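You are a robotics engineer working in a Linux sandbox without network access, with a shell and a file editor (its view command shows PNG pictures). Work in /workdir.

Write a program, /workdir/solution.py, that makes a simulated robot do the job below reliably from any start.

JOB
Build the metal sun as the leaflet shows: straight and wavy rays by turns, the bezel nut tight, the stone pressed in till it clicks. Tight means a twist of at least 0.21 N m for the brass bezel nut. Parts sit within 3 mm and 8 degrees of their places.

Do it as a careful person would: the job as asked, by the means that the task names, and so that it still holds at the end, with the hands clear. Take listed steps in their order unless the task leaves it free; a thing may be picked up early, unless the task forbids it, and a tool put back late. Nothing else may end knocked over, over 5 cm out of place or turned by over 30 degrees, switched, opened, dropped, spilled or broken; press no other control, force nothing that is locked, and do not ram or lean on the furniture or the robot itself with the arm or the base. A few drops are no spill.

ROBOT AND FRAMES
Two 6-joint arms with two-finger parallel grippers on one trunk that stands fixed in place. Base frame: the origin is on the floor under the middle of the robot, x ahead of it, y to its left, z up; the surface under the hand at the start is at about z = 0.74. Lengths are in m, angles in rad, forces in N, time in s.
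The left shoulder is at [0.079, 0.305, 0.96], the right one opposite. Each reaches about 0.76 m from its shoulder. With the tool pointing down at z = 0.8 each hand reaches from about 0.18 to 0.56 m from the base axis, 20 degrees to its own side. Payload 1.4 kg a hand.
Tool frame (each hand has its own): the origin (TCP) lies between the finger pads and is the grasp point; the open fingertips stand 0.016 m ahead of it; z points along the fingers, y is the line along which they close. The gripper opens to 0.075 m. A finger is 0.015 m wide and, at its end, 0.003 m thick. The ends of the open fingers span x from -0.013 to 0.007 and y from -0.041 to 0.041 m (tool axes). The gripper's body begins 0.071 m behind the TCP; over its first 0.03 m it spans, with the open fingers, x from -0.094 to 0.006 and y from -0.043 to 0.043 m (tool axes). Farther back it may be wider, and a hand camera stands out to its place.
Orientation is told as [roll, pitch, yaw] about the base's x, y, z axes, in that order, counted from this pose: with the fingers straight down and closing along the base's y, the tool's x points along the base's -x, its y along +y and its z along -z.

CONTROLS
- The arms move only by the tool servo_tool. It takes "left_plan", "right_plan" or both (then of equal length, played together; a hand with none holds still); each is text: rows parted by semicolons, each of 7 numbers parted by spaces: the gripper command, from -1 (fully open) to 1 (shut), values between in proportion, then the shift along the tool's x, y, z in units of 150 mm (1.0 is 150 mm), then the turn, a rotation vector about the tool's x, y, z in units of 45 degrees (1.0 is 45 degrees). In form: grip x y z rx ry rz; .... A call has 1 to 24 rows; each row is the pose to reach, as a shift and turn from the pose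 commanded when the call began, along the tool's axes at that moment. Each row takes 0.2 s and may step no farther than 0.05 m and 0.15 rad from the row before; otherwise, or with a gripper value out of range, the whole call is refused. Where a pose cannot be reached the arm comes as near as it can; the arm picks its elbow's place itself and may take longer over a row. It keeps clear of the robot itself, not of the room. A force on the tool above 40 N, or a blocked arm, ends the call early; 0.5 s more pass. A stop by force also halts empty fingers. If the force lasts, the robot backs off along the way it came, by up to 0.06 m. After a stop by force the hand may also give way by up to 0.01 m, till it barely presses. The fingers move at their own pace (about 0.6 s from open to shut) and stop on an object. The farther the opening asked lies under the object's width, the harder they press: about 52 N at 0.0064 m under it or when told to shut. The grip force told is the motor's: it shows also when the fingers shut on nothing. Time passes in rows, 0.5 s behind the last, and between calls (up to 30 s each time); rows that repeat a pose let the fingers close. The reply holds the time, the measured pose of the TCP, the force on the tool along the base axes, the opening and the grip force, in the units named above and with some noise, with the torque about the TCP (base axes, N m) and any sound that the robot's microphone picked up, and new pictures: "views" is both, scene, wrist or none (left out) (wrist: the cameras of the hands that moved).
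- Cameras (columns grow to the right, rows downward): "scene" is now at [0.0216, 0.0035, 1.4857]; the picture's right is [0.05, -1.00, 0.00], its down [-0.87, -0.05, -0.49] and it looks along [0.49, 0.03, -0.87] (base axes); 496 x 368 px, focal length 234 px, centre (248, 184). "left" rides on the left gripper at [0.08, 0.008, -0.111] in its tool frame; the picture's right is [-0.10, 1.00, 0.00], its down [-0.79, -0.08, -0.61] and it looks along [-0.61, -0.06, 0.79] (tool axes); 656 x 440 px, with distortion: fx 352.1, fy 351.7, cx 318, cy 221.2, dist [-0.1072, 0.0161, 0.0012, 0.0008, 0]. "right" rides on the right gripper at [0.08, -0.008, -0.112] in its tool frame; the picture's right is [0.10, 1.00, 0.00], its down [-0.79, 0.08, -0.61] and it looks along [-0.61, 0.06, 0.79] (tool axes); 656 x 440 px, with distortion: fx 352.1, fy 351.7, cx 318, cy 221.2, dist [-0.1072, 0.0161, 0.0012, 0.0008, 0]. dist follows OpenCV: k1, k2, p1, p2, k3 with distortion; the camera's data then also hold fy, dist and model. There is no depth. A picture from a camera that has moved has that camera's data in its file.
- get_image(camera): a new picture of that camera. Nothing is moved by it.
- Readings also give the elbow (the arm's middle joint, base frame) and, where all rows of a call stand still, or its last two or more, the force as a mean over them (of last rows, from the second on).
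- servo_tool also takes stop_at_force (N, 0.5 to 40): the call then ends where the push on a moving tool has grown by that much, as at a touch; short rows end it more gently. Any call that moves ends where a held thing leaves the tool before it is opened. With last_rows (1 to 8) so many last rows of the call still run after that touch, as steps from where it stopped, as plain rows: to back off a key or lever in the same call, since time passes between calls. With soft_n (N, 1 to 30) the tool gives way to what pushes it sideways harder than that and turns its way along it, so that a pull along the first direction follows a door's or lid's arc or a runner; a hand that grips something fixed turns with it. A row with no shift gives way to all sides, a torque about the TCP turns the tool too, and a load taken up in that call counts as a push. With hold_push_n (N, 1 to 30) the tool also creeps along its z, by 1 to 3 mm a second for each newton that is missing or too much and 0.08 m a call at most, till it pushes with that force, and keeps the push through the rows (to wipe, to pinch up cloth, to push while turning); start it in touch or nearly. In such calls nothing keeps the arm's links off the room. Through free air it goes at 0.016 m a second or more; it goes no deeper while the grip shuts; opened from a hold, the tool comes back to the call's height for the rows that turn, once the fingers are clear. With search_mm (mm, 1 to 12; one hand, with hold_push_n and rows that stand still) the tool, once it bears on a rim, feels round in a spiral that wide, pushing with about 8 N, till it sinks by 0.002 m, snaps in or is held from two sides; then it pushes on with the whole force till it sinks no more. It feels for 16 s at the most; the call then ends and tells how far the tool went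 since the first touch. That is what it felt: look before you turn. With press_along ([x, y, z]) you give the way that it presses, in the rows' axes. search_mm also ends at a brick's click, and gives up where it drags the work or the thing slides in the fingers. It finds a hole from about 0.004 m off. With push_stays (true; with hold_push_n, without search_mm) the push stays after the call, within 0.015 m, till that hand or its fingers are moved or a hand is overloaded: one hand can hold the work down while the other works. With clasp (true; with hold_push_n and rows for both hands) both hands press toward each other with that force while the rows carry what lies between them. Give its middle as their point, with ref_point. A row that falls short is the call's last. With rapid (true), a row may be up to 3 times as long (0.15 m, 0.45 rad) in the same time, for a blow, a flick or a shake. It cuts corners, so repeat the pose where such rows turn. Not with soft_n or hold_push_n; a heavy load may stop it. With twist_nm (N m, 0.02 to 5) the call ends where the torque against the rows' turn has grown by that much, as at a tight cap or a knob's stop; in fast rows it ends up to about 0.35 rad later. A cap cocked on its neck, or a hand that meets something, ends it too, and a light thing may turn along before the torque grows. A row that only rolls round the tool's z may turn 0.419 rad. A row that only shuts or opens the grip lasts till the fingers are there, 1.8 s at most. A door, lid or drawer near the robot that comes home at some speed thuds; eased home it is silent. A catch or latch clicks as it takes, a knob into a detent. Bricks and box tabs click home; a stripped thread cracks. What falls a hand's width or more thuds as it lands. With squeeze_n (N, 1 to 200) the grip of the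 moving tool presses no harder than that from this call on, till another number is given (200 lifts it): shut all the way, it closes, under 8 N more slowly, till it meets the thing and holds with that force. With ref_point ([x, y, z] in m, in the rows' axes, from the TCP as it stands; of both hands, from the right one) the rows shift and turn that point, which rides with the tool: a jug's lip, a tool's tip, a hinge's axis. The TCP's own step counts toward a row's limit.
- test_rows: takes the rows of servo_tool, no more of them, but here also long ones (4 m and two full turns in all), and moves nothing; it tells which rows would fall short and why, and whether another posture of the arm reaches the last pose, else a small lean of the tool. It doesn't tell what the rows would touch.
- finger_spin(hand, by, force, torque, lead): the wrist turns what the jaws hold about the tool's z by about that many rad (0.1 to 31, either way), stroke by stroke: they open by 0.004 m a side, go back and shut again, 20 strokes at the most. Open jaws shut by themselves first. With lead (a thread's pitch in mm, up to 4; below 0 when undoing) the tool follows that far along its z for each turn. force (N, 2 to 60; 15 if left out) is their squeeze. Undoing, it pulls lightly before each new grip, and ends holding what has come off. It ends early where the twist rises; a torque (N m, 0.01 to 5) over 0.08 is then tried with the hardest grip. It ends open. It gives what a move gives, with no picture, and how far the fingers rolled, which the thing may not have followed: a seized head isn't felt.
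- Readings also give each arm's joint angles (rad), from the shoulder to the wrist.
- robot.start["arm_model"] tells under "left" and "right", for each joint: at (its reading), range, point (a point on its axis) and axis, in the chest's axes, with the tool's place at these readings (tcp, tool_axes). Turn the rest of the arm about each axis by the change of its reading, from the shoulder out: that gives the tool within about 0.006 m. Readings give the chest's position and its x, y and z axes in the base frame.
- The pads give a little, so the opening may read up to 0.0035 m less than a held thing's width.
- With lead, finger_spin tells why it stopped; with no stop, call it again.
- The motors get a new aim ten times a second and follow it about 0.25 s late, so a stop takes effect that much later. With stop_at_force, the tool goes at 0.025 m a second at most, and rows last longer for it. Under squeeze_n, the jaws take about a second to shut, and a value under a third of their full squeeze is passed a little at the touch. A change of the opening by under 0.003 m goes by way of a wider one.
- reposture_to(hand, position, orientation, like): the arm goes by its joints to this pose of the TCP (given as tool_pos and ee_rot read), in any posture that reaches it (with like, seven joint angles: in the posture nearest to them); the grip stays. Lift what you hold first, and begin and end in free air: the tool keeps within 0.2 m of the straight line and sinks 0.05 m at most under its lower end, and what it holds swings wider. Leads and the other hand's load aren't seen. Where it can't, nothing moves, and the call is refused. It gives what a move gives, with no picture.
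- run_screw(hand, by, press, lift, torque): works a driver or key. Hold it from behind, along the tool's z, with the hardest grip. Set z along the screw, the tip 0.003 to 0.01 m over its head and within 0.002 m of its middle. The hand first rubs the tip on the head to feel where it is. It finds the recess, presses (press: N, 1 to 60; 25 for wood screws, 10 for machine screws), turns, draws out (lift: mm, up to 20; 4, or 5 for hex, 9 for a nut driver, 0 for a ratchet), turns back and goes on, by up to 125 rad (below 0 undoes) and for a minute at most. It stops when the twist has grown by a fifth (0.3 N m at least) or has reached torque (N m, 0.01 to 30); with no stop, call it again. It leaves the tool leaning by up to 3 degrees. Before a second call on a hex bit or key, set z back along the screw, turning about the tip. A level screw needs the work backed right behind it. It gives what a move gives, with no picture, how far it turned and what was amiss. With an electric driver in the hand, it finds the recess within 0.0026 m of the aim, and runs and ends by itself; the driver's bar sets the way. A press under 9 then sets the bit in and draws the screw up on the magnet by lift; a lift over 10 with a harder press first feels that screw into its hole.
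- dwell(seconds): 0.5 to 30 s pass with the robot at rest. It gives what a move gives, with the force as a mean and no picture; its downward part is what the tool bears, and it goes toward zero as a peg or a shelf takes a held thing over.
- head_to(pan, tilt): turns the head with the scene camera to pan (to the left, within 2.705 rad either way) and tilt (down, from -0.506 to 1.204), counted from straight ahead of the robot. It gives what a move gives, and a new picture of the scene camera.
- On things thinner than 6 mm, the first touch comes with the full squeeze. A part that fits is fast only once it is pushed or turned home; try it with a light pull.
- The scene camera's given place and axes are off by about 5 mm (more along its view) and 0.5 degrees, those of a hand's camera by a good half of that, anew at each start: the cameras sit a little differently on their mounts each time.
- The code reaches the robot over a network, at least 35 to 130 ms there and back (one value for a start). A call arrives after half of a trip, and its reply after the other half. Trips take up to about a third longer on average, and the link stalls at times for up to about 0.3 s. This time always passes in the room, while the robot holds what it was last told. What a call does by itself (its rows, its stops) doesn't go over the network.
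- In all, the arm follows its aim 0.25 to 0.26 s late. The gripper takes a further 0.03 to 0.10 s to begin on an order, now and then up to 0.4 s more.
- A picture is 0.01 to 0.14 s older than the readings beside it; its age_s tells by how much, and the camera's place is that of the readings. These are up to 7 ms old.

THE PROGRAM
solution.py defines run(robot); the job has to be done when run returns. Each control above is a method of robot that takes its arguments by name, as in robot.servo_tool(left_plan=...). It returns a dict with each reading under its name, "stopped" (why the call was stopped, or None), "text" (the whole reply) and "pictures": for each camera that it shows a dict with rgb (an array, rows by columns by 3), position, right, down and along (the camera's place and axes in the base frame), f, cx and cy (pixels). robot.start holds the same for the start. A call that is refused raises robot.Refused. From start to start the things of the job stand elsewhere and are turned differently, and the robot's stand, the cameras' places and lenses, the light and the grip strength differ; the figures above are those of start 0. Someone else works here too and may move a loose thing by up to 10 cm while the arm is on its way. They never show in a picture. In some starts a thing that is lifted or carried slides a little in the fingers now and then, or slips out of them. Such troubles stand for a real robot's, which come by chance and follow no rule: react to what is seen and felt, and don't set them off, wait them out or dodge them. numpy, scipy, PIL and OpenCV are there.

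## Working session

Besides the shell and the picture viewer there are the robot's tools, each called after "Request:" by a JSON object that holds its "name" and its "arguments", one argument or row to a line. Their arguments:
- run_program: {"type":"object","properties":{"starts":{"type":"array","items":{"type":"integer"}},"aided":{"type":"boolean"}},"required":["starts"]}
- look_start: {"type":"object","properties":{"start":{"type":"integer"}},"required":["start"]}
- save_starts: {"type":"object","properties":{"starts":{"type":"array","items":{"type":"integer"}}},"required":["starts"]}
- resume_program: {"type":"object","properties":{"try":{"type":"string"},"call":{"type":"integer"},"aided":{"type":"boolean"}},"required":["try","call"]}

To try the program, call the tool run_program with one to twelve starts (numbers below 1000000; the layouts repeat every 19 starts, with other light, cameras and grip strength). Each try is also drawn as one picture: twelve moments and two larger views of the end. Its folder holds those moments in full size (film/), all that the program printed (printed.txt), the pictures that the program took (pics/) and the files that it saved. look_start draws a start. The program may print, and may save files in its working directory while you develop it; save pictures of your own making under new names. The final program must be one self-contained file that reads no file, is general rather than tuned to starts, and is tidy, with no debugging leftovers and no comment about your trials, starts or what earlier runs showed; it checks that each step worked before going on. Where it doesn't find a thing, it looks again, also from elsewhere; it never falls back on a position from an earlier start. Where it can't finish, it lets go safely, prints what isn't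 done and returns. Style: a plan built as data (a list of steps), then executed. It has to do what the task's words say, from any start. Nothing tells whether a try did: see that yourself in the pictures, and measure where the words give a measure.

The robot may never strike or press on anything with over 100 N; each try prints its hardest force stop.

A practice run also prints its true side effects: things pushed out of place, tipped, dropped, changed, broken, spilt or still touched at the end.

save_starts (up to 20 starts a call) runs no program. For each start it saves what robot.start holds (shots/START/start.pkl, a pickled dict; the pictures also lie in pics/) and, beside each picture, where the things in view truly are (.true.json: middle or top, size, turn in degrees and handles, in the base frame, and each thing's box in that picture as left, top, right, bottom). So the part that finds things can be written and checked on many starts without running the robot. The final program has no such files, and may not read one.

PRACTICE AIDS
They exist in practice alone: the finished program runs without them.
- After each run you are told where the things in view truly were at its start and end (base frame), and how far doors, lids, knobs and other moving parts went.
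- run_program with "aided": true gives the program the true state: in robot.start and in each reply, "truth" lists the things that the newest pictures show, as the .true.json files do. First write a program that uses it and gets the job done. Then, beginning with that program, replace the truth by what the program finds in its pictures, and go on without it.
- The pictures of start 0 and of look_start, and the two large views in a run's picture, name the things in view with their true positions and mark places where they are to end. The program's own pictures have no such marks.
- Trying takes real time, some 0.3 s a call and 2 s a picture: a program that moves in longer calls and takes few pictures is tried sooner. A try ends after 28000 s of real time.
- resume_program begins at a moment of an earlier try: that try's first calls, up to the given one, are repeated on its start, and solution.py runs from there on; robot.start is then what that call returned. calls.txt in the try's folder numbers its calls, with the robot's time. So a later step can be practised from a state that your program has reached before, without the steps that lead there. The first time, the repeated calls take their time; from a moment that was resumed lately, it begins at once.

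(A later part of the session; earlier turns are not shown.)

```bash
cd /workdir && cat src/f_see.py src/g_table.py src/d_calib.py
```

```text
# ---------------------------------------------------------------- measuring parts

WIDE, FINE = (10, 8, 6, 6, 4, 4, 3, 2, 1.5, 1.2), (3, 2, 1.5, 1.2)
LIES = {"hub": (30, (0, 15, 30)), "plate": (30, (0, 15, 30)),     # how a part may lie: steps of turn, and tilts
        "nut": (20, range(0, 181, 30)), "stone": (20, range(0, 181, 30)),
        "straight": (5, (0, 90, 165, -165, -90)), "wavy": (5, (0, 90, 170, -170, -90))}


def spread_of(kind, across, up, tilt, turn):
    return [across, across, up, tilt, tilt, turn if kind in RAYS + ("hub",) else 1e-4]


def attitudes(step, tilts=(0,)):
    """Turns about a part's x axis by each tilt, and then about the upright in steps (degrees)."""
    return [spin(yaw * DEG) @ pose(turn=(tilt * DEG, 0, 0)) for tilt in tilts for yaw in range(0, 360, step)]


def locate(picture, part, xy, radius, taken=()):
    """The fit of a part that lies upright near xy but not at one of the taken places, or None."""
    kind, found = part.kind, []
    for height in None, 0.0, -0.008, 0.008, -0.018, 0.018, -0.028, 0.028:
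        if height is None:
            guesses = [] if part.pose is None else [levelled(part.pose)]
        else:
            turns = attitudes(5 if kind in RAYS else 360)
            guesses = picture.search(kind, part.shape, turns, xy, radius + abs(height), height)
        if kind == "hub":
            guesses = [guess @ spin(yaw * DEG) for guess in guesses[:1] for yaw in range(0, 36, 9)]
        for guess, reaches in itertools.product(guesses[:4], (WIDE, WIDE[4:])):
            fit = picture.fit(part.shape, inv(picture.camera) @ guess, spread_of(kind, 0.005, 0.01, 0.05, 0.1), reaches)
            seen = Part(kind, picture.camera @ fit.pose)
            grounded = picture.slid_to(shift(*seen.xy, seen.pose[2, 3]), TABLE_Z)[:2, 3]
            vacant = all(min(norm(seen.xy - other), norm(grounded - other)) > 0.016 for other in taken)
            if fit.score > 50 and fit.share > 0.7 and vacant:
                found.append((fit.share - 2 * norm(seen.xy - xy), len(found), fit))
        if found and max(found)[2].share > (0.9 if height is None else 0.82):
            break
    return max(found)[2] if found else None


def measure(hand, picture, part, xy, radius, taken=()):
    """Find a part in a hand's picture, learn from it, and note its pose as that hand sees it from here."""
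    fit = locate(picture, part, xy, radius, taken)
    if fit is None:
        return False
    if fit.share > 0.78:
        hand.calibration.learn(hand, part, fit)
    picture.camera = hand.tool @ hand.mount
    seen, spread = levelled(picture.camera @ fit.pose), spread_of(part.kind, 0.005, 0.002, 0.006, 0.1)
    fit = max((picture.fit(part.shape, inv(picture.camera) @ guess, spread, FINE)
               for guess in (seen, picture.slid_to(seen, TABLE_Z))), key=lambda f: f.score)
    if abs((picture.camera @ fit.pose)[2, 3] - TABLE_Z) > 0.007:
        Hand.note("OFF THE TABLE", hand.side[0], part.kind, mmdeg(as_vector(picture.camera @ fit.pose)), round(fit.share, 2))
        return False
    part.pose = levelled(picture.camera @ fit.pose)
    Hand.note("measure", hand.side[0], part.kind, mmdeg(as_vector(picture.camera @ fit.pose)), round(fit.share, 2))
    return True


def measure_held(hand, picture):
    """Note how the part sits between the fingers, and leave it out of the picture from here on."""
    kind, shape, camera = hand.part.kind, hand.part.shape, inv(hand.mount)
    firm = picture.fit(shape, camera @ hand.gripped, spread_of(kind, 0.002, 0.0005, 0.005, 0.15), WIDE)
    spread, pivot = spread_of(kind, 0.004, 0.003, 0.06 if kind in RAYS else 0.015, 0.15), shift(0.02)
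    guesses = [hand.gripped, hand.held]
    if firm.share < 0.8:
        guesses += [shift(x, 0, z) @ hand.held @ pivot @ spin(angle) @ inv(pivot) for x in (0, -0.006, 0.006)
                    for z in (0, 0.005) for angle in (np.arange(-3, 4) * 0.13 if kind in RAYS else [0])]
    slid = max((picture.fit(shape, camera @ guess, spread, WIDE) for guess in guesses), key=lambda f: f.score)
    fit = slid if slid.score > (1 if kind == "stone" else 1.13) * firm.score else firm
    Hand.note("held", kind, mmdeg(as_vector(inv(hand.gripped) @ hand.mount @ fit.pose)), round(fit.share, 2), int(firm.score), int(slid.score))
    if fit.share < 0.45:
        raise Failure("the %s isn't seen between the fingers" % NAMES[kind])
    hand.held = hand.mount @ fit.pose
    picture.hide(shape, fit.pose)


def fit_sun(picture, hub, play, good):
    """Fit the hub with all that is built into it; if the fit isn't good, also shifted and turned from where it was."""
    sun, guess = hub.shape, inv(picture.camera) @ levelled(hub.pose)
    spread = [0.004, 0.004, 0.002, 0.01, 0.01, play]
    fit = picture.fit(sun, guess, spread, WIDE)
    for x, y in [(1, 0), (-1, 0), (0, 1), (0, -1)] if fit.share < 0.8 else []:
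        fit = max(fit, picture.fit(sun, guess @ shift(0.005 * x, 0.005 * y), spread, WIDE), key=lambda f: f.score)
    for centre in guess, fit.pose:
        for angle in np.r_[1:13, -12:0] * 3 * DEG if fit.share < good else []:
            fit = max(fit, picture.fit(sun, centre @ spin(angle), spread, WIDE), key=lambda f: f.score)
    Hand.note("sun", mmdeg(as_vector(inv(hub.pose) @ picture.camera @ fit.pose)), round(fit.share, 2), int(fit.score))
    return fit


def account_for(picture, parts):
    """Leave out of a picture those of these parts that show where they are thought to be."""
    fits = [(p.shape, picture.fit(p.shape, inv(picture.camera) @ p.pose, spread_of(p.kind, 0.003, 0.002, 0.01, 0.03), WIDE))
            for p in parts]
    for shape, fit in fits:
        if fit.share > 0.4:
            picture.explain(shape, fit.pose)


def find_astray(pictures, part, xy, radius, others):
    """(share of its edges found, pose) of a part that two pictures show near xy, lying any way up."""
    kind, shape, found = part.kind, part.shape, [(0, 0, 0, None)]
    step, tilts = (4, [0]) if part.built else LIES[kind]
    spread = np.array(spread_of(kind, 0.006, 0.006, 0.01 if part.built else 0.2, 0.15))
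    discs = np.concatenate([[[*xy, TABLE_Z, 1]]] + [p.discs for p in others])
    rises = np.arange(0, max(discs[norm(discs[:, :2] - xy) < radius + 0.05, 2].max() - TABLE_Z + 0.004, 0.01), 0.008)
    hints = [p.pose @ PLACES[kind] for p in others if p.kind == "hub" and kind in PLACES and norm(p.xy - xy) < radius]
    for first, second in itertools.permutations(pictures):
        for guess in first.search(kind, shape, attitudes(step, tilts), xy, radius, by_edges=True)[:8] + hints:
            starts = [first.slid_to(guess, guess[2, 3] + rise) @ spin(yaw * DEG)
                      for rise in rises for yaw in (range(0, 36, 9) if kind == "hub" else [0])]
            fit = max((first.fit(shape, inv(first.camera) @ start, spread, WIDE) for start in starts),
                      key=lambda f: f.merit)
            if fit.share < 0.3:
                continue
            cover = np.linalg.inv(0.2 * fit.weight + np.diag(spread ** -2)) + np.diag(np.square([0.0015] * 3 + [0.01] * 3))
            again = second.fit(shape, inv(second.camera) @ first.camera @ fit.pose, cover, WIDE[2:])
            if not (part.built or first.has_colour(kind, fit.pose) or second.has_colour(kind, again.pose)):
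                continue
            where = second.camera @ again.pose
            corners = carry(where, shape.corners)
            if any(p.kind == kind and norm(carry(p.pose, shape.corners) - corners).max() < 0.012 for p in others):
                continue
            beneath = discs[(norm(corners[:, None, :2] - discs[:, :2]) < discs[:, 3]).any(0), 2].max()
            unsupported = max(TABLE_Z - corners[:, 2].min(), corners[:, 2].min() - beneath, 0)
            belief = np.exp(-(unsupported / 0.014) ** 2)
            teetering = beneath == TABLE_Z and 10 * DEG < tilt_of(where) < 60 * DEG
            likelihood = belief * (1 - 0.05 * tilt_of(where) * (kind not in RAYS)) * (0.75 if teetering else 1)
            found.append((likelihood * np.sqrt(fit.merit * again.merit), len(found),
                          belief * np.sqrt(fit.share * again.share), where))
    Hand.note("astray?", kind, " | ".join("%d %.2f %s %d" % (f[0], f[2], (f[3][:3, 3] * 1e3).round(), tilt_of(f[3]) / DEG) for f in sorted(found[1:], key=lambda f: -f[0])[:4]))
    return max(found)[2:]


# ---------------------------------------------------------------- the table as the head camera sees it

@dataclass(eq=False)
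class Spot:
    points: np.ndarray
    kinds: list       # what it may be, the likeliest first

    @property
    def xy(self):
        return self.points.mean(0)

    @property
    def size(self):
        return norm(self.points - self.xy).max()


class TableView:
    """The table's near and right edges, what stands on it, and the coloured spots that may be parts."""
    CELL = 3 * MM
    X, Y = np.arange(0.12, 0.88, CELL), np.arange(-0.75, 0.75, CELL)
    LOOKS = {"hub": (90, 0.3, 1), "plate": (88, 0.65, 1), "nut": (36, 0.3, 1),
             "straight": (41, 0.3, 3.3), "wavy": (41, 0.65, 2.6)}   # root of the area (mm), redness, slenderness

    def __init__(self, picture, offset):
        image = picture.from_above(on_table(-offset), self.X, self.Y)
        soft = cv2.GaussianBlur(image, (0, 0), 1)
        slope = np.hypot(*np.gradient(soft, axis=(0, 1))).max(2)
        plain = (slope < 3) & (soft.min(2) > 80) & (np.ptp(soft, axis=2) < 0.25 * soft.max(2))
        labels, _ = ndimage.label(ndimage.binary_opening(plain, iterations=2))
        table = labels == 1 + np.bincount(labels.ravel())[1:].argmax()
        rows, cols = table[table.sum(1) > 50], table[:, table.sum(0) > 50]
        self.near = self.X[int(np.percentile(rows.argmax(1), 20))] - 2 * self.CELL
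        self.right = self.Y[int(np.percentile(cols.argmax(0), 20))] - 2 * self.CELL
        self.top = top = (self.X > self.near + 0.012) & (self.Y[:, None] > self.right + 0.012)

        behind = self.behind_leaflet(table)
        leaflet = behind > 0
        self.leeway = np.where(leaflet, -behind, ndimage.distance_transform_edt(~leaflet) * self.CELL)

        weight = cv2.GaussianBlur(table.astype(np.float32), (0, 0), 12)[..., None] + 1e-6
        ratio = soft / (cv2.GaussianBlur(soft * table[..., None], (0, 0), 12) / weight + 1)
        stuff = top & ~table & (self.leeway > 0.01) & (np.abs(ratio - 1).max(2) > 0.12)
        labels, count = ndimage.label(ndimage.binary_fill_holes(ndimage.binary_closing(stuff)), np.ones((3, 3)))
        self.spots, clutter = [], leaflet
        blue = ratio[..., 2] - ratio[..., 0] > 0.1 * ratio.sum(2)
        for blob in (labels == i + 1 for i in range(count)):
            points = self.cells(blob)
            if len(points) >= 25:
                kinds = self.guess(points, *ratio[blob].mean(0))
                if kinds and points[:, 0].mean() < 0.8:
                    self.spots.append(Spot(points, kinds))
                    if "stone" not in kinds and (blob & blue).sum() > 15:
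                        self.spots.append(Spot(self.cells(blob & blue), ["stone"]))
                else:
                    clutter = clutter | blob
        self.room = ndimage.distance_transform_edt(top & ~clutter) * self.CELL

    def cells(self, mask):
        return np.c_[self.X[mask.nonzero()[1]], self.Y[mask.nonzero()[0]]]

    def shows(self, part):
        """Whether spots of the right colour lie where a part is thought to be; the table's rim can't be judged."""
        points = np.concatenate([np.ones((1, 2))] + [s.points for s in self.spots if part.kind in s.kinds])
        places = part.discs[:, :2]
        return ((cKDTree(points).query(places)[0] < 0.016) | ~self.at(self.top, places - 0.006)).mean() > 0.6

    def unexplained(self, parts):
        """The spots, or what is left of them, beside these parts."""
        spots = []
        for spot in self.spots:
            discs = np.concatenate([[[1, 1, 0, 0]]] + [p.discs for p in parts if p.kind in spot.kinds])
            left = (norm(spot.points[:, None] - discs[:, :2]) > discs[:, 3] + 0.012).all(1)
            if left.sum() > 15:
                spots.append(Spot(spot.points[left], spot.kinds))
        return spots

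    def behind_leaflet(self, table):
        """How far each cell lies behind the leaflet's foot: the longest line where the table ends early."""
        front = self.X[::-1][table[:, ::-1].argmax(1)]
        rows = np.flatnonzero(table.any(1) & (front < 0.82) & (front > 0.5))
        most, behind = 40, np.tile(self.X - 0.85, (len(self.Y), 1))
        for slant in np.arange(-0.5, 0.5, 0.02) if len(rows) else []:
            y, depth = self.Y[rows], front[rows] - slant * self.Y[rows]
            agree = (np.abs(depth - depth[:, None]) < 0.005) & (np.abs(y - y[:, None]) < 0.24)
            line = agree.sum(1).argmax()
            if agree[line].sum() > most:
                most, span = agree[line].sum(), y[agree[line]]
                beside = np.abs(self.Y - (span[0] + span[-1]) / 2) < 0.235
                behind = beside[:, None] * (self.X - depth[line] - slant * self.Y[:, None] - 2 * self.CELL)
        return behind

    def guess(self, points, red, green, blue):
        """The kinds of part that a blob of this shape and colour (against the table's) may be."""
        warmth = (red - blue) / (red + green + blue)
        if warmth < -0.06:
            return ["stone"] if green > 0.88 * blue and len(points) < 200 else []
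        if warmth < 0.015:    # a part that glints looks grey, and so does the stone when it touches another part
            return list(NAMES) if 60 < len(points) < 600 and red > 0.7 else []
        redness = (red - green) / (red - blue)
        short, long = np.linalg.eigvalsh(np.cov(points.T))
        extent, slender = np.sqrt(len(points)) * self.CELL / MM, np.sqrt(long / (short + 1e-9))
        unlike = {kind: (np.log(extent / a) / 0.2) ** 2 + ((redness - b) / 0.15) ** 2 + (np.log(slender / c) / 0.35) ** 2
                  for kind, (a, b, c) in self.LOOKS.items()}
        return sorted(unlike, key=unlike.get)

    def at(self, chart, xy):
        """The values of a chart (`room`: to edges and clutter; `leeway`: to the leaflet) at places."""
        i, j = (np.clip(np.round((np.asarray(xy)[..., k] - axis[0]) / self.CELL).astype(int), 0, len(axis) - 1)
                for k, axis in enumerate((self.X, self.Y)))
        return chart[j, i]


# ---------------------------------------------------------------- calibration

class Calibration:
    """A Kalman filter over both arms' errors and the places of the parts seen lying on the table."""
    ARM_SPREAD = np.ravel([
        [0.008, 0.008, 0.008, 0.04, 0.03, 0.05],       # joint offsets
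        [0, 0.01, 0.05, 0.15, 0.05, 0],                # sag, by the hand's lever on each joint
        [0.012, 0.012, 0.012, 0.003, 0.003, 0.003],    # errors that vary with each joint's angle
        [0.012, 0.012, 0.012, 0.003, 0.003, 0.003],
        [0.005, 0.005, 0.002, 0.008, 0.008, 0],        # the arm's foot
        [0.002, 0.002, 0.002, 0.005, 0.005, 0.005]])   # the gripper on its flange
    NOISE = np.diag(np.square([0.7 * MM] * 3 + [0.004] * 3))

    def __init__(self):
        size = len(self.ARM_SPREAD)
        self.slots = {side: slice(i * size, (i + 1) * size) for i, side in enumerate(SIDES)}
        self.state = np.zeros(2 * size)
        self.cover = np.diag(np.tile(self.ARM_SPREAD ** 2, 2))

    def tool(self, hand, q, state=None):
        """Where the tool truly is at these joint readings."""
        offset, sag, sine, cosine, foot, flange = (self.state if state is None else state)[
            self.slots[hand.side]].reshape(6, 6)
        tool, points, axes = hand.arm.chain(q)
        lever = np.cross(axes, carry(tool, [-0.035, 0, -0.09]) - points)[:, 2]
        q = q + offset + sag * lever + sine * np.sin(2 * q) + cosine * np.cos(2 * q)
        return pose(points[0]) @ as_pose(foot) @ pose(-points[0]) @ hand.arm.forward(q) @ as_pose(flange)

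    def forget(self, part):
        self.slots.pop(part, None)

    def learn(self, hand, part, fit):
        """Take in one sighting of a part that lies flat on the table."""
        seen = hand.tool @ hand.mount @ fit.pose
        if part not in self.slots:
            self.slots[part] = slice(len(self.state), len(self.state) + 3)
            self.state = np.r_[self.state, seen[:2, 3], yaw_of(seen)]
            self.cover = np.pad(self.cover, (0, 3)) + np.diag(np.pad([0.01, 0.01, 1.0], (len(self.cover), 0)))
        slot, period = self.slots[part], {"hub": np.pi / 5, "straight": 2 * np.pi, "wavy": 2 * np.pi}.get(part.kind)

        def miss(state):
            camera = self.tool(hand, hand.q, state) @ hand.mount
            step = inv(camera @ fit.pose) @ on_table(state[slot][:2], state[slot][2])
            yaw = yaw_of(step)
            return as_vector(step @ spin((wrap(yaw, period) if period else 0) - yaw))

        noise = np.linalg.inv(0.2 * fit.weight + np.eye(6)) + self.NOISE
        if not period:
            noise += np.diag([0, 0, 1e-6, 1e-3, 1e-3, 1])
        state, slope = self.state, np.zeros((6, len(self.state)))
        for _ in range(2):
            now = miss(state)
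            for i in np.r_[self.slots[hand.side], slot]:
                slope[:, i] = (miss(state + 1e-5 * (np.arange(len(state)) == i)) - now) / 1e-5
            surprise = slope @ (state - self.state) - now
            doubt = np.linalg.inv(slope @ self.cover @ slope.T + noise)
            gain = self.cover @ slope.T @ doubt
            state = self.state + gain @ surprise
        if surprise @ doubt @ surprise > 40:
            self.forget(part)
        else:
            for other, at in self.slots.items():
                if isinstance(other, Part) and other.pose is not None:
                    other.pose = shift(*(state - self.state)[at][:2]) @ other.pose
            self.state, self.cover = state, self.cover - gain @ slope @ self.cover
```

```bash
cd /workdir && cat src/h_route.py
```

```text
# ---------------------------------------------------------------- grasps and routes

HAND_BODY = np.array([(0, 0, 16, 3, 3), (-31, 0, -10, 14, 0), (-48, 0, -34, 24, 0), (-66, 0, -58, 34, 0),
                      (88, 0, -112, 22, 22), (-85, 0, -83, 12, 12)]
                     + [(x, y, -83, 12, 12) for x in (-85, -3) for y in (-40, 40)]) * MM
"""Points of the fingertips, the fingers' backs, the camera and the gripper's body, and their reach across and down."""


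def table_gap(tools):
    """How high the camera and the gripper's body stay over the table."""
    return (carry(tools, HAND_BODY[4:, :3])[..., 2] - HAND_BODY[4:, 4]).min(-1) - TABLE_Z


def fingertips(width):
    """The fingertips' corners, when they are just clear of a thing this wide."""
    return np.array([(x, side * (width / 2 + 0.004), z) for side in (-1, 1) for x, z in ((0.003, 0.015), (-0.006, 0.012))])


@dataclass(eq=False)
class Grasp:
    hand: Hand
    tool: np.ndarray    # in the part's frame
    width: float
    lean: float = 0.0
    penalty: float = 0.0

    def distrust(self, part):
        """How often a grasp like this one has failed on a part."""
        return sum((g.hand, g.lean, g.penalty) == (self.hand, self.lean, self.penalty) for g in part.fumbles)

    @staticmethod
    def all(hands, kind):
        """The ways to hold an upright part, each placed by the lowest corner of the fingertips.

        A ray is held with the camera on the side of its tab or, less gladly, of its tip.
        """
        corner = {"straight": [(8, 0, 0.3), (25, 0, 0.3)], "wavy": [(12.5, 2, 0.3), (30, 2, 0.3)],
                  "hub": [(-6, 0, 10.5)], "plate": [(-6, 0, 5.5)], "nut": [(-6, 0, 3)], "stone": [(-6, 0, 4.5)]}[kind]
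        return [Grasp(hand, pose(np.multiply(xyz, MM)) @ spin(side * np.pi) @ shift(lean * 0.18 * MM)
                      @ pointing(0, lean * DEG) @ shift(-6 * MM, 0, -16 * MM), WIDTHS[kind], lean * DEG, 0.4 * side)
                for hand in hands for side, xyz in enumerate(corner) for lean in (0, 12, 24, 33, 40, 45)]

    @staticmethod
    def pinches(hands, part):
        """The ways to hold a part however it lies, with the fingers closing level."""
        axis = part.pose[:3, 0 if part.kind in RAYS else 2]
        yaws = bearing(axis) + np.arange(0, 360, 180 if norm(axis[:2]) > 0.25 else 30) * DEG
        middles = {"straight": [(x, 0, 4) for x in (16, 6, 28)], "wavy": [(x, 1, 4) for x in (20, 6, 34)],
                   "hub": [(0, 0, 17)], "plate": [(0, 0, 10)]}.get(part.kind, [(0, 0, 7.5)])
        grasps = []
        for (rank, middle), yaw in itertools.product(enumerate(middles), yaws):
            frame = pose(carry(part.pose, np.multiply(middle, MM)), (0, 0, yaw))
            depth = min(0.0045, frame[2, 3] - TABLE_Z - 0.0003)
            x, y, z = carry(inv(frame) @ part.pose, part.shape.points).T
            y = y[(np.abs(x) < 0.006) & (z > 0.001 - depth)] if part.kind in RAYS + ("nut", "stone") else []
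            width, centre = (np.ptp(y), (y.max() + y.min()) / 2) if len(y) else (WIDTHS[part.kind], 0)
            for lean in np.array([-38, -20, 0, 20, 33, 44]) * DEG:
                tool = frame @ shift(0.007 * lean, centre, 0.006 * np.sin(abs(lean)) - depth) @ pointing(0, lean)
                grasps += [Grasp(hand, inv(part.pose) @ tool @ shift(z=-0.016), width, lean, 0.3 * rank) for hand in hands]
        return grasps


def landings(part, held, width):
    """The ways to stand a held part on the table, in the frame of its upright place, the best first.

    Best are those from which it sinks upright after a short fall; then come the least tilted.
    """
    corners, middle, found = part.shape.corners, part.shape.corners.mean(0), []
    for turn in [np.eye(4)] + [pose(turn=(side * DEG, 0, 0)) @ pointing(0, lean * DEG) @ held
                               for side in (0, -25, 25, -45, 45) for lean in range(-60, 66, 5)]:
        axis = np.array([turn[2, 1], -turn[2, 0], 0])
        turn = pose(turn=axis / (norm(axis) + 1e-12) * tilt_of(turn))
        foot = corners[carry(turn, corners)[:, 2].argmin()]
        where = shift(*foot[:2]) @ turn @ pose(-foot)
        where = shift(z=max(0.001 - carry(where @ inv(held), fingertips(width))[:, 2].min(), 0)) @ where
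        if table_gap(shift(z=TABLE_Z) @ where @ inv(held)) > 0.009:
            plumb = (middle - where[2, :3] * middle[2] / max(where[2, 2], 1e-6))[:2]
            rights_itself = ((plumb > corners.min(0)[:2]) & (plumb < corners.max(0)[:2])).all()
            found.append((tilt_of(where) + (60 * carry(where, middle)[2] if rights_itself else 10), len(found), where))
    return [where for _, _, where in sorted(found)]


def turns(kind, poses):
    """Poses, with a new last axis for the turns that make no difference to a part."""
    angles = [0] if kind in RAYS else np.arange(-180, 180, 18) * DEG
    return np.asarray(poses)[..., None, :, :] @ np.array([spin(a) for a in angles])


class Router:
    """Finds who takes a part how, and where it's put down on the way when one move won't do."""

    def __init__(self, hands, view, others):
        self.hands, self.view = hands, view
        self.discs = np.concatenate([np.zeros((0, 4))] + [p.discs for p in others])
        self.covered = np.full(view.room.shape, 0.1)    # how far each cell lies from the other parts
        for x, y, _, radius in self.discs:
            rows, cols = (slice(*axis.searchsorted([at - radius - 0.1, at + radius + 0.1]))
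                          for axis, at in ((view.Y, y), (view.X, x)))
            window = self.covered[rows, cols]
            np.minimum(window, np.hypot(view.X[cols] - x, view.Y[rows, None] - y) - radius, out=window)

    def finger_gap(self, width, tools):
        """How far the fingers stay from other parts when they are just clear of the one they take."""
        return self.view.at(self.covered, carry(tools, fingertips(width))).min(-1) - 0.003

    def room(self, hand, tools):
        """The room left to the joints' limits at these poses; none where the hand would touch something."""
        room = np.minimum(hand.room(tools), hand.room(shift(z=0.04) @ tools))
        body, (across, radii) = carry(tools, HAND_BODY[:, :3]), HAND_BODY[:, 3:].T
        leeway = self.view.at(self.view.leeway, body) + 0.35 * (body[..., 2] - TABLE_Z) - radii
        clear, low = (leeway > 0.006) & (body[..., 1] > self.view.right - 0.06), body[..., 1:, 2] - radii[1:]
        for x, y, top, radius in self.discs[self.discs[:, 2] > low.min(initial=1) - 0.004]:
            clear[..., 1:] &= (low > top + 0.004) | (norm(body[..., 1:, :2] - [x, y]) > radius + across[1:] + 0.008)
        return np.where(clear.all(-1) & (table_gap(tools) > 0.002), room, 0)

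    def costs(self, grasp, poses, crowded=False):
        """What it costs to hold a part at each pose; infinite where it can't be done."""
        tools = poses @ grasp.tool
        room, gap = self.room(grasp.hand, tools), 1 if crowded else self.finger_gap(grasp.width, tools)
        cost = (grasp.lean / 0.6) ** 2 + grasp.penalty + 0.6 * np.exp(-6 * room.clip(0)) + 2 * np.exp(-gap / 0.004)
        return np.where((room > 0.05) & (gap > -0.004), cost, np.inf)

    def taking_cost(self, kind, poses, crowded=False):
        return np.min([self.costs(g, turns(kind, poses), crowded).min(-1) for g in Grasp.all(self.hands, kind)], axis=0)

    def best_pinch(self, part):
        """The grasp that best lifts a part out from among others and lets it be turned upright, or None."""
        options = []
        for grasp in Grasp.pinches(self.hands, part):
            cost = 0.3 * self.costs(grasp, part.pose, crowded=True) + 1.5 * grasp.distrust(part)
            if np.isfinite(cost):
                tips = carry(part.pose @ grasp.tool, fingertips(grasp.width))[:, None]
                clash = np.minimum(self.discs[:, 3] - norm(tips[..., :2] - self.discs[:, :2]), self.discs[:, 2] - tips[..., 2])
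                tilt = min(map(tilt_of, landings(part, inv(grasp.tool), grasp.width)), default=np.pi)
                options.append((cost + grasp.penalty + 300 * max(clash.max() + 0.002, 0) + 4 * tilt, len(options), grasp))
        return min(options)[2] if options else None

    def best_rake(self, part):
        """(hand, the tool's poses at both ends) of a fingertip stroke that draws a part within reach."""
        discs, strokes, ends, crowding = DISCS[part.kind][part.kind in ("hub", "plate"):], [], [], []
        for hand, swerve, x in itertools.product(self.hands, (-0.6, -0.3, 0, 0.3, 0.6),
                                                 (-0.006, 0.004, 0.012, 0.019, 0.03, 0.042) if part.kind in RAYS else [0]):
            touch = carry(part.pose, [x, 0, 0])[:2]
            outward = bearing(touch - hand.arm.base)
            away = heading(outward + swerve)
            along, across = ((carry(part.pose, discs[:, :3])[:, :2] - touch) @ np.transpose([away, [-away[1], away[0]]])).T
            depth = np.where(np.abs(across) < discs[:, 3] + 0.008, along + discs[:, 3], 0).max()
            lift = part.pose[2, 3] - TABLE_Z + {"hub": 0.012, "plate": 0.006}.get(part.kind, -0.001)
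            tip = on_table(touch + (depth + 0.012) * away, height=lift)
            tools = np.array([tip @ pointing(outward, tilt * DEG) @ spin(roll * DEG) @ shift(-6 * MM, 0, -16 * MM)
                              for tilt in (10, 20, 30, 38, 45, 50, 55) for roll in (-60, 60)])
            tools = tools[self.room(hand, tools) > 0.05]
            moved, gap = part.pose, self.view.at(self.covered, tip[:2, 3]) - 0.004
            for length in np.arange(1, 11) * 0.01 if len(tools) else []:
                moved = pushed(part.kind, moved, x, -0.01 * away)
                points = carry(moved, DISCS[part.kind][:, :3])
                gap = min(gap, (self.view.at(self.covered, points) - DISCS[part.kind][:, 3]).min())
                strokes.append((hand, tools[0], shift(*(-(length + 0.018) * away)) @ tools[0]))
                ends.append([moved, shift(*(0.012 * away)) @ moved])
                crowding.append(np.exp(-gap / 0.008) + 4 * length + swerve ** 2 + 20 * max(depth - 0.012, 0)
                                + 30 * max(norm(carry(moved, [0.02, 0, 0])[:2] - hand.arm.base) - 0.55, 0))
        if not strokes:
            raise Failure("the %s lies out of reach" % NAMES[part.kind])
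        return strokes[np.argmin(np.minimum(self.taking_cost(part.kind, np.array(ends)), 4).mean(1) + crowding)]

    def carrying_way(self, hand, tool):
        """The joints' path for a held part: round other parts where it can be, else just above them."""
        discs, options = DISCS[hand.part.kind], []
        depth = (carry(tool, [0, 0, 0.016]) - (tool @ hand.held)[:3, 3])[2]
        for bow in 0, 0.05, -0.05, 0.1, -0.1, 0.15, -0.15, 0.2, -0.2:
            path = hand.way_to(tool, 0.015 + depth, bow)
            tools = np.array([hand.calibration.tool(hand, q) for q in path])
            points, steps = carry(tools @ hand.held, discs[:, :3])[..., :2], norm(np.diff(tools[:, :3, 3], axis=0))
            gaps = (norm(points[..., None, :] - self.discs[:, :2]) - discs[:, 3:]).min(1) - self.discs[:, 3]
            height = self.discs[gaps.min(0) < 0.03, 2].max(initial=TABLE_Z + 0.004) + 0.011 - TABLE_Z
            dip = max(TABLE_Z + 0.012 - carry(tools @ hand.held, hand.part.shape.corners)[..., 2].min(), 0)
            unsafe = (self.room(hand, tools) <= 0).sum() + (self.view.at(self.view.room, points) < discs[:, 3] + 0.02).sum()
            cost = steps @ (1 + 6 * (gaps[1:] < 0).any(1)) + abs(bow) / 2 + unsafe
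            options.append((cost, height + depth + dip, bow, dip))
        Hand.note("carry", np.round(min(options), 3))
        options = [o[:3] for o in options]
        return hand.way_to(tool, *min(options)[1:])

    def free_places(self, kind, site):
        """Poses where a part can be put down, outside the sun's site, and how cramped each is."""
        x, y = np.meshgrid(np.arange(self.view.near, 0.6, 0.02), np.arange(-0.56, 0.56, 0.02))
        yaws = np.arange(0, 360, 20) * DEG if kind in RAYS else np.zeros(1)
        poses = many_on_table(x.reshape(-1, 1), y.reshape(-1, 1), yaws).reshape(-1, 4, 4)
        points, radii = carry(poses, DISCS[kind][:, :3])[..., :2], DISCS[kind][:, 3]
        gaps = np.minimum(self.view.at(self.covered, points), self.view.at(self.view.room, points))
        gap = (np.minimum(gaps, norm(points - site) - SUN_RADIUS - 0.005) - radii).min(-1)
        return poses[gap > 0.012], np.exp(-gap[gap > 0.012] / 0.02)

    def next_move(self, part, finish, site, aside=False):
        """(cost, grasp, the part's pose as taken, its pose as put down, whether that is the goal).

        finish(grasp) gives the cost and pose of the goal; with aside the part only leaves the site.
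        """
        grasps, here = Grasp.all(self.hands, part.kind), turns(part.kind, part.pose)
        taking = np.array([self.costs(g, here) + 0.5 * g.distrust(part) for g in grasps])
        ends = [finish(g) for g in grasps]
        holding = np.array([cost for cost, _ in ends])
        total = taking.min(1) + holding
        g = total.argmin()
        if not aside and total[g] < 1.6 or not np.isfinite(taking).any():
            return total[g], grasps[g], here[taking[g].argmin()], ends[g][1], True
        places, cramped = self.free_places(part.kind, site)
        places = turns(part.kind, places)
        putting = np.array([self.costs(g, places) for g in grasps])
        least, onward = putting.min(2) + cramped, holding
        for _ in range(2):
            rest = (least + onward[:, None]).min(0) + 1.5 + norm(places[:, 0, :2, 3] - site)
            onward = np.minimum(holding, (least + rest).min(1, initial=np.inf))
        way = norm(places[:, 0, :2, 3] - part.pose[:2, 3])
        staged = taking.min(1)[:, None] + least + way + (np.minimum(rest, 8) if aside else rest)
        if not aside and total[g] <= staged.min(initial=np.inf) + 0.5 or not staged.size:
            return np.inf if aside else total[g], grasps[g], here[taking[g].argmin()], ends[g][1], True
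        g, k = np.unravel_index(staged.argmin(), staged.shape)
        return staged[g, k], grasps[g], here[taking[g].argmin()], places[k, putting[g, k].argmin()], False

    def goal(self, kind, target, builder):
        """The finish for next_move: a part's place in the sun, held upright enough, be it a little askew."""
        most = {"hub": 45, "plate": 30, "nut": 1, "stone": 15}.get(kind, 26) * DEG
        poses = turns(kind, target)

        def finish(grasp):
            if grasp.lean > most or kind != "hub" and grasp.hand is not builder:
                return np.inf, None
            costs = np.max([self.costs(grasp, poses @ spin(askew), crowded=True) for askew in (-0.13, 0.13)], axis=0)
            return costs.min(), poses[costs.argmin()]
        return finish

    def choose_site(self, hub, parts):
        """The hub's pose and the arm that reaches all round it, with few parts in the way."""
        x, y = np.meshgrid(np.arange(self.view.near + 0.1, 0.56, 0.01), np.arange(-0.4, 0.4, 0.01))
        sites = np.r_[[hub.xy], np.c_[x.ravel(), y.ravel()]]
        room = self.view.at(self.view.room, sites)
        base = np.where(room > 0.095, 40 * np.maximum(0.135 - room, 0), np.inf) + (np.arange(len(sites)) > 0)
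        for part in parts:
            base = base + in_site(part, sites)
        options = []
        for hand in self.hands:
            hubs = many_on_table(*sites.T, bearing(sites - hand.arm.base))
            upright = hubs @ shift(0.015, 0, 0.035) @ pointing()
            seats = hubs[:, None] @ np.array([seat(k / 2) for k in range(20)])
            seating = np.min([self.costs(g, seats @ shift(0.01), crowded=True)
                              for g in Grasp.all([hand], "wavy") if g.lean < 0.3], axis=0).sum(1) / 2
            handed = sum(min(self.costs(g, turns(p.kind, p.pose)).min() for g in Grasp.all([hand], p.kind)) > 1
                         for p in parts)
            middle = 8 * np.maximum(0.17 - SIDES[hand.side] * sites[:, 1], 0) * (sites[:, 0] > 0.42)
            cost = base + seating + handed + middle + np.where(hand.room(upright) > 0.05, 0, np.inf)
            options.append((cost.min(), hubs[cost.argmin()], hand))
        cost, site, hand = min(options, key=lambda option: option[0])
        if np.isinf(cost):
            raise Failure("there is no place within reach to build the sun")
        return site, hand


def pushed(kind, where, x, step):
    """A part's pose after the point x on its axis is dragged by a small step."""
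    lever = where[:2, 0] * (x - 0.019) * (kind in RAYS)
    angle = (lever[0] * step[1] - lever[1] * step[0]) / (lever @ lever + 0.019 ** 2)
    return shift(*step) @ where @ shift(x) @ spin(angle) @ shift(-x)


def in_site(part, sites):
    """Whether a part lies where the sun will stand (for one site or many)."""
    discs = part.discs
    return (norm(np.asarray(sites)[..., None, :] - discs[:, :2]) - discs[:, 3]).min(-1) < SUN_RADIUS + 0.008
```

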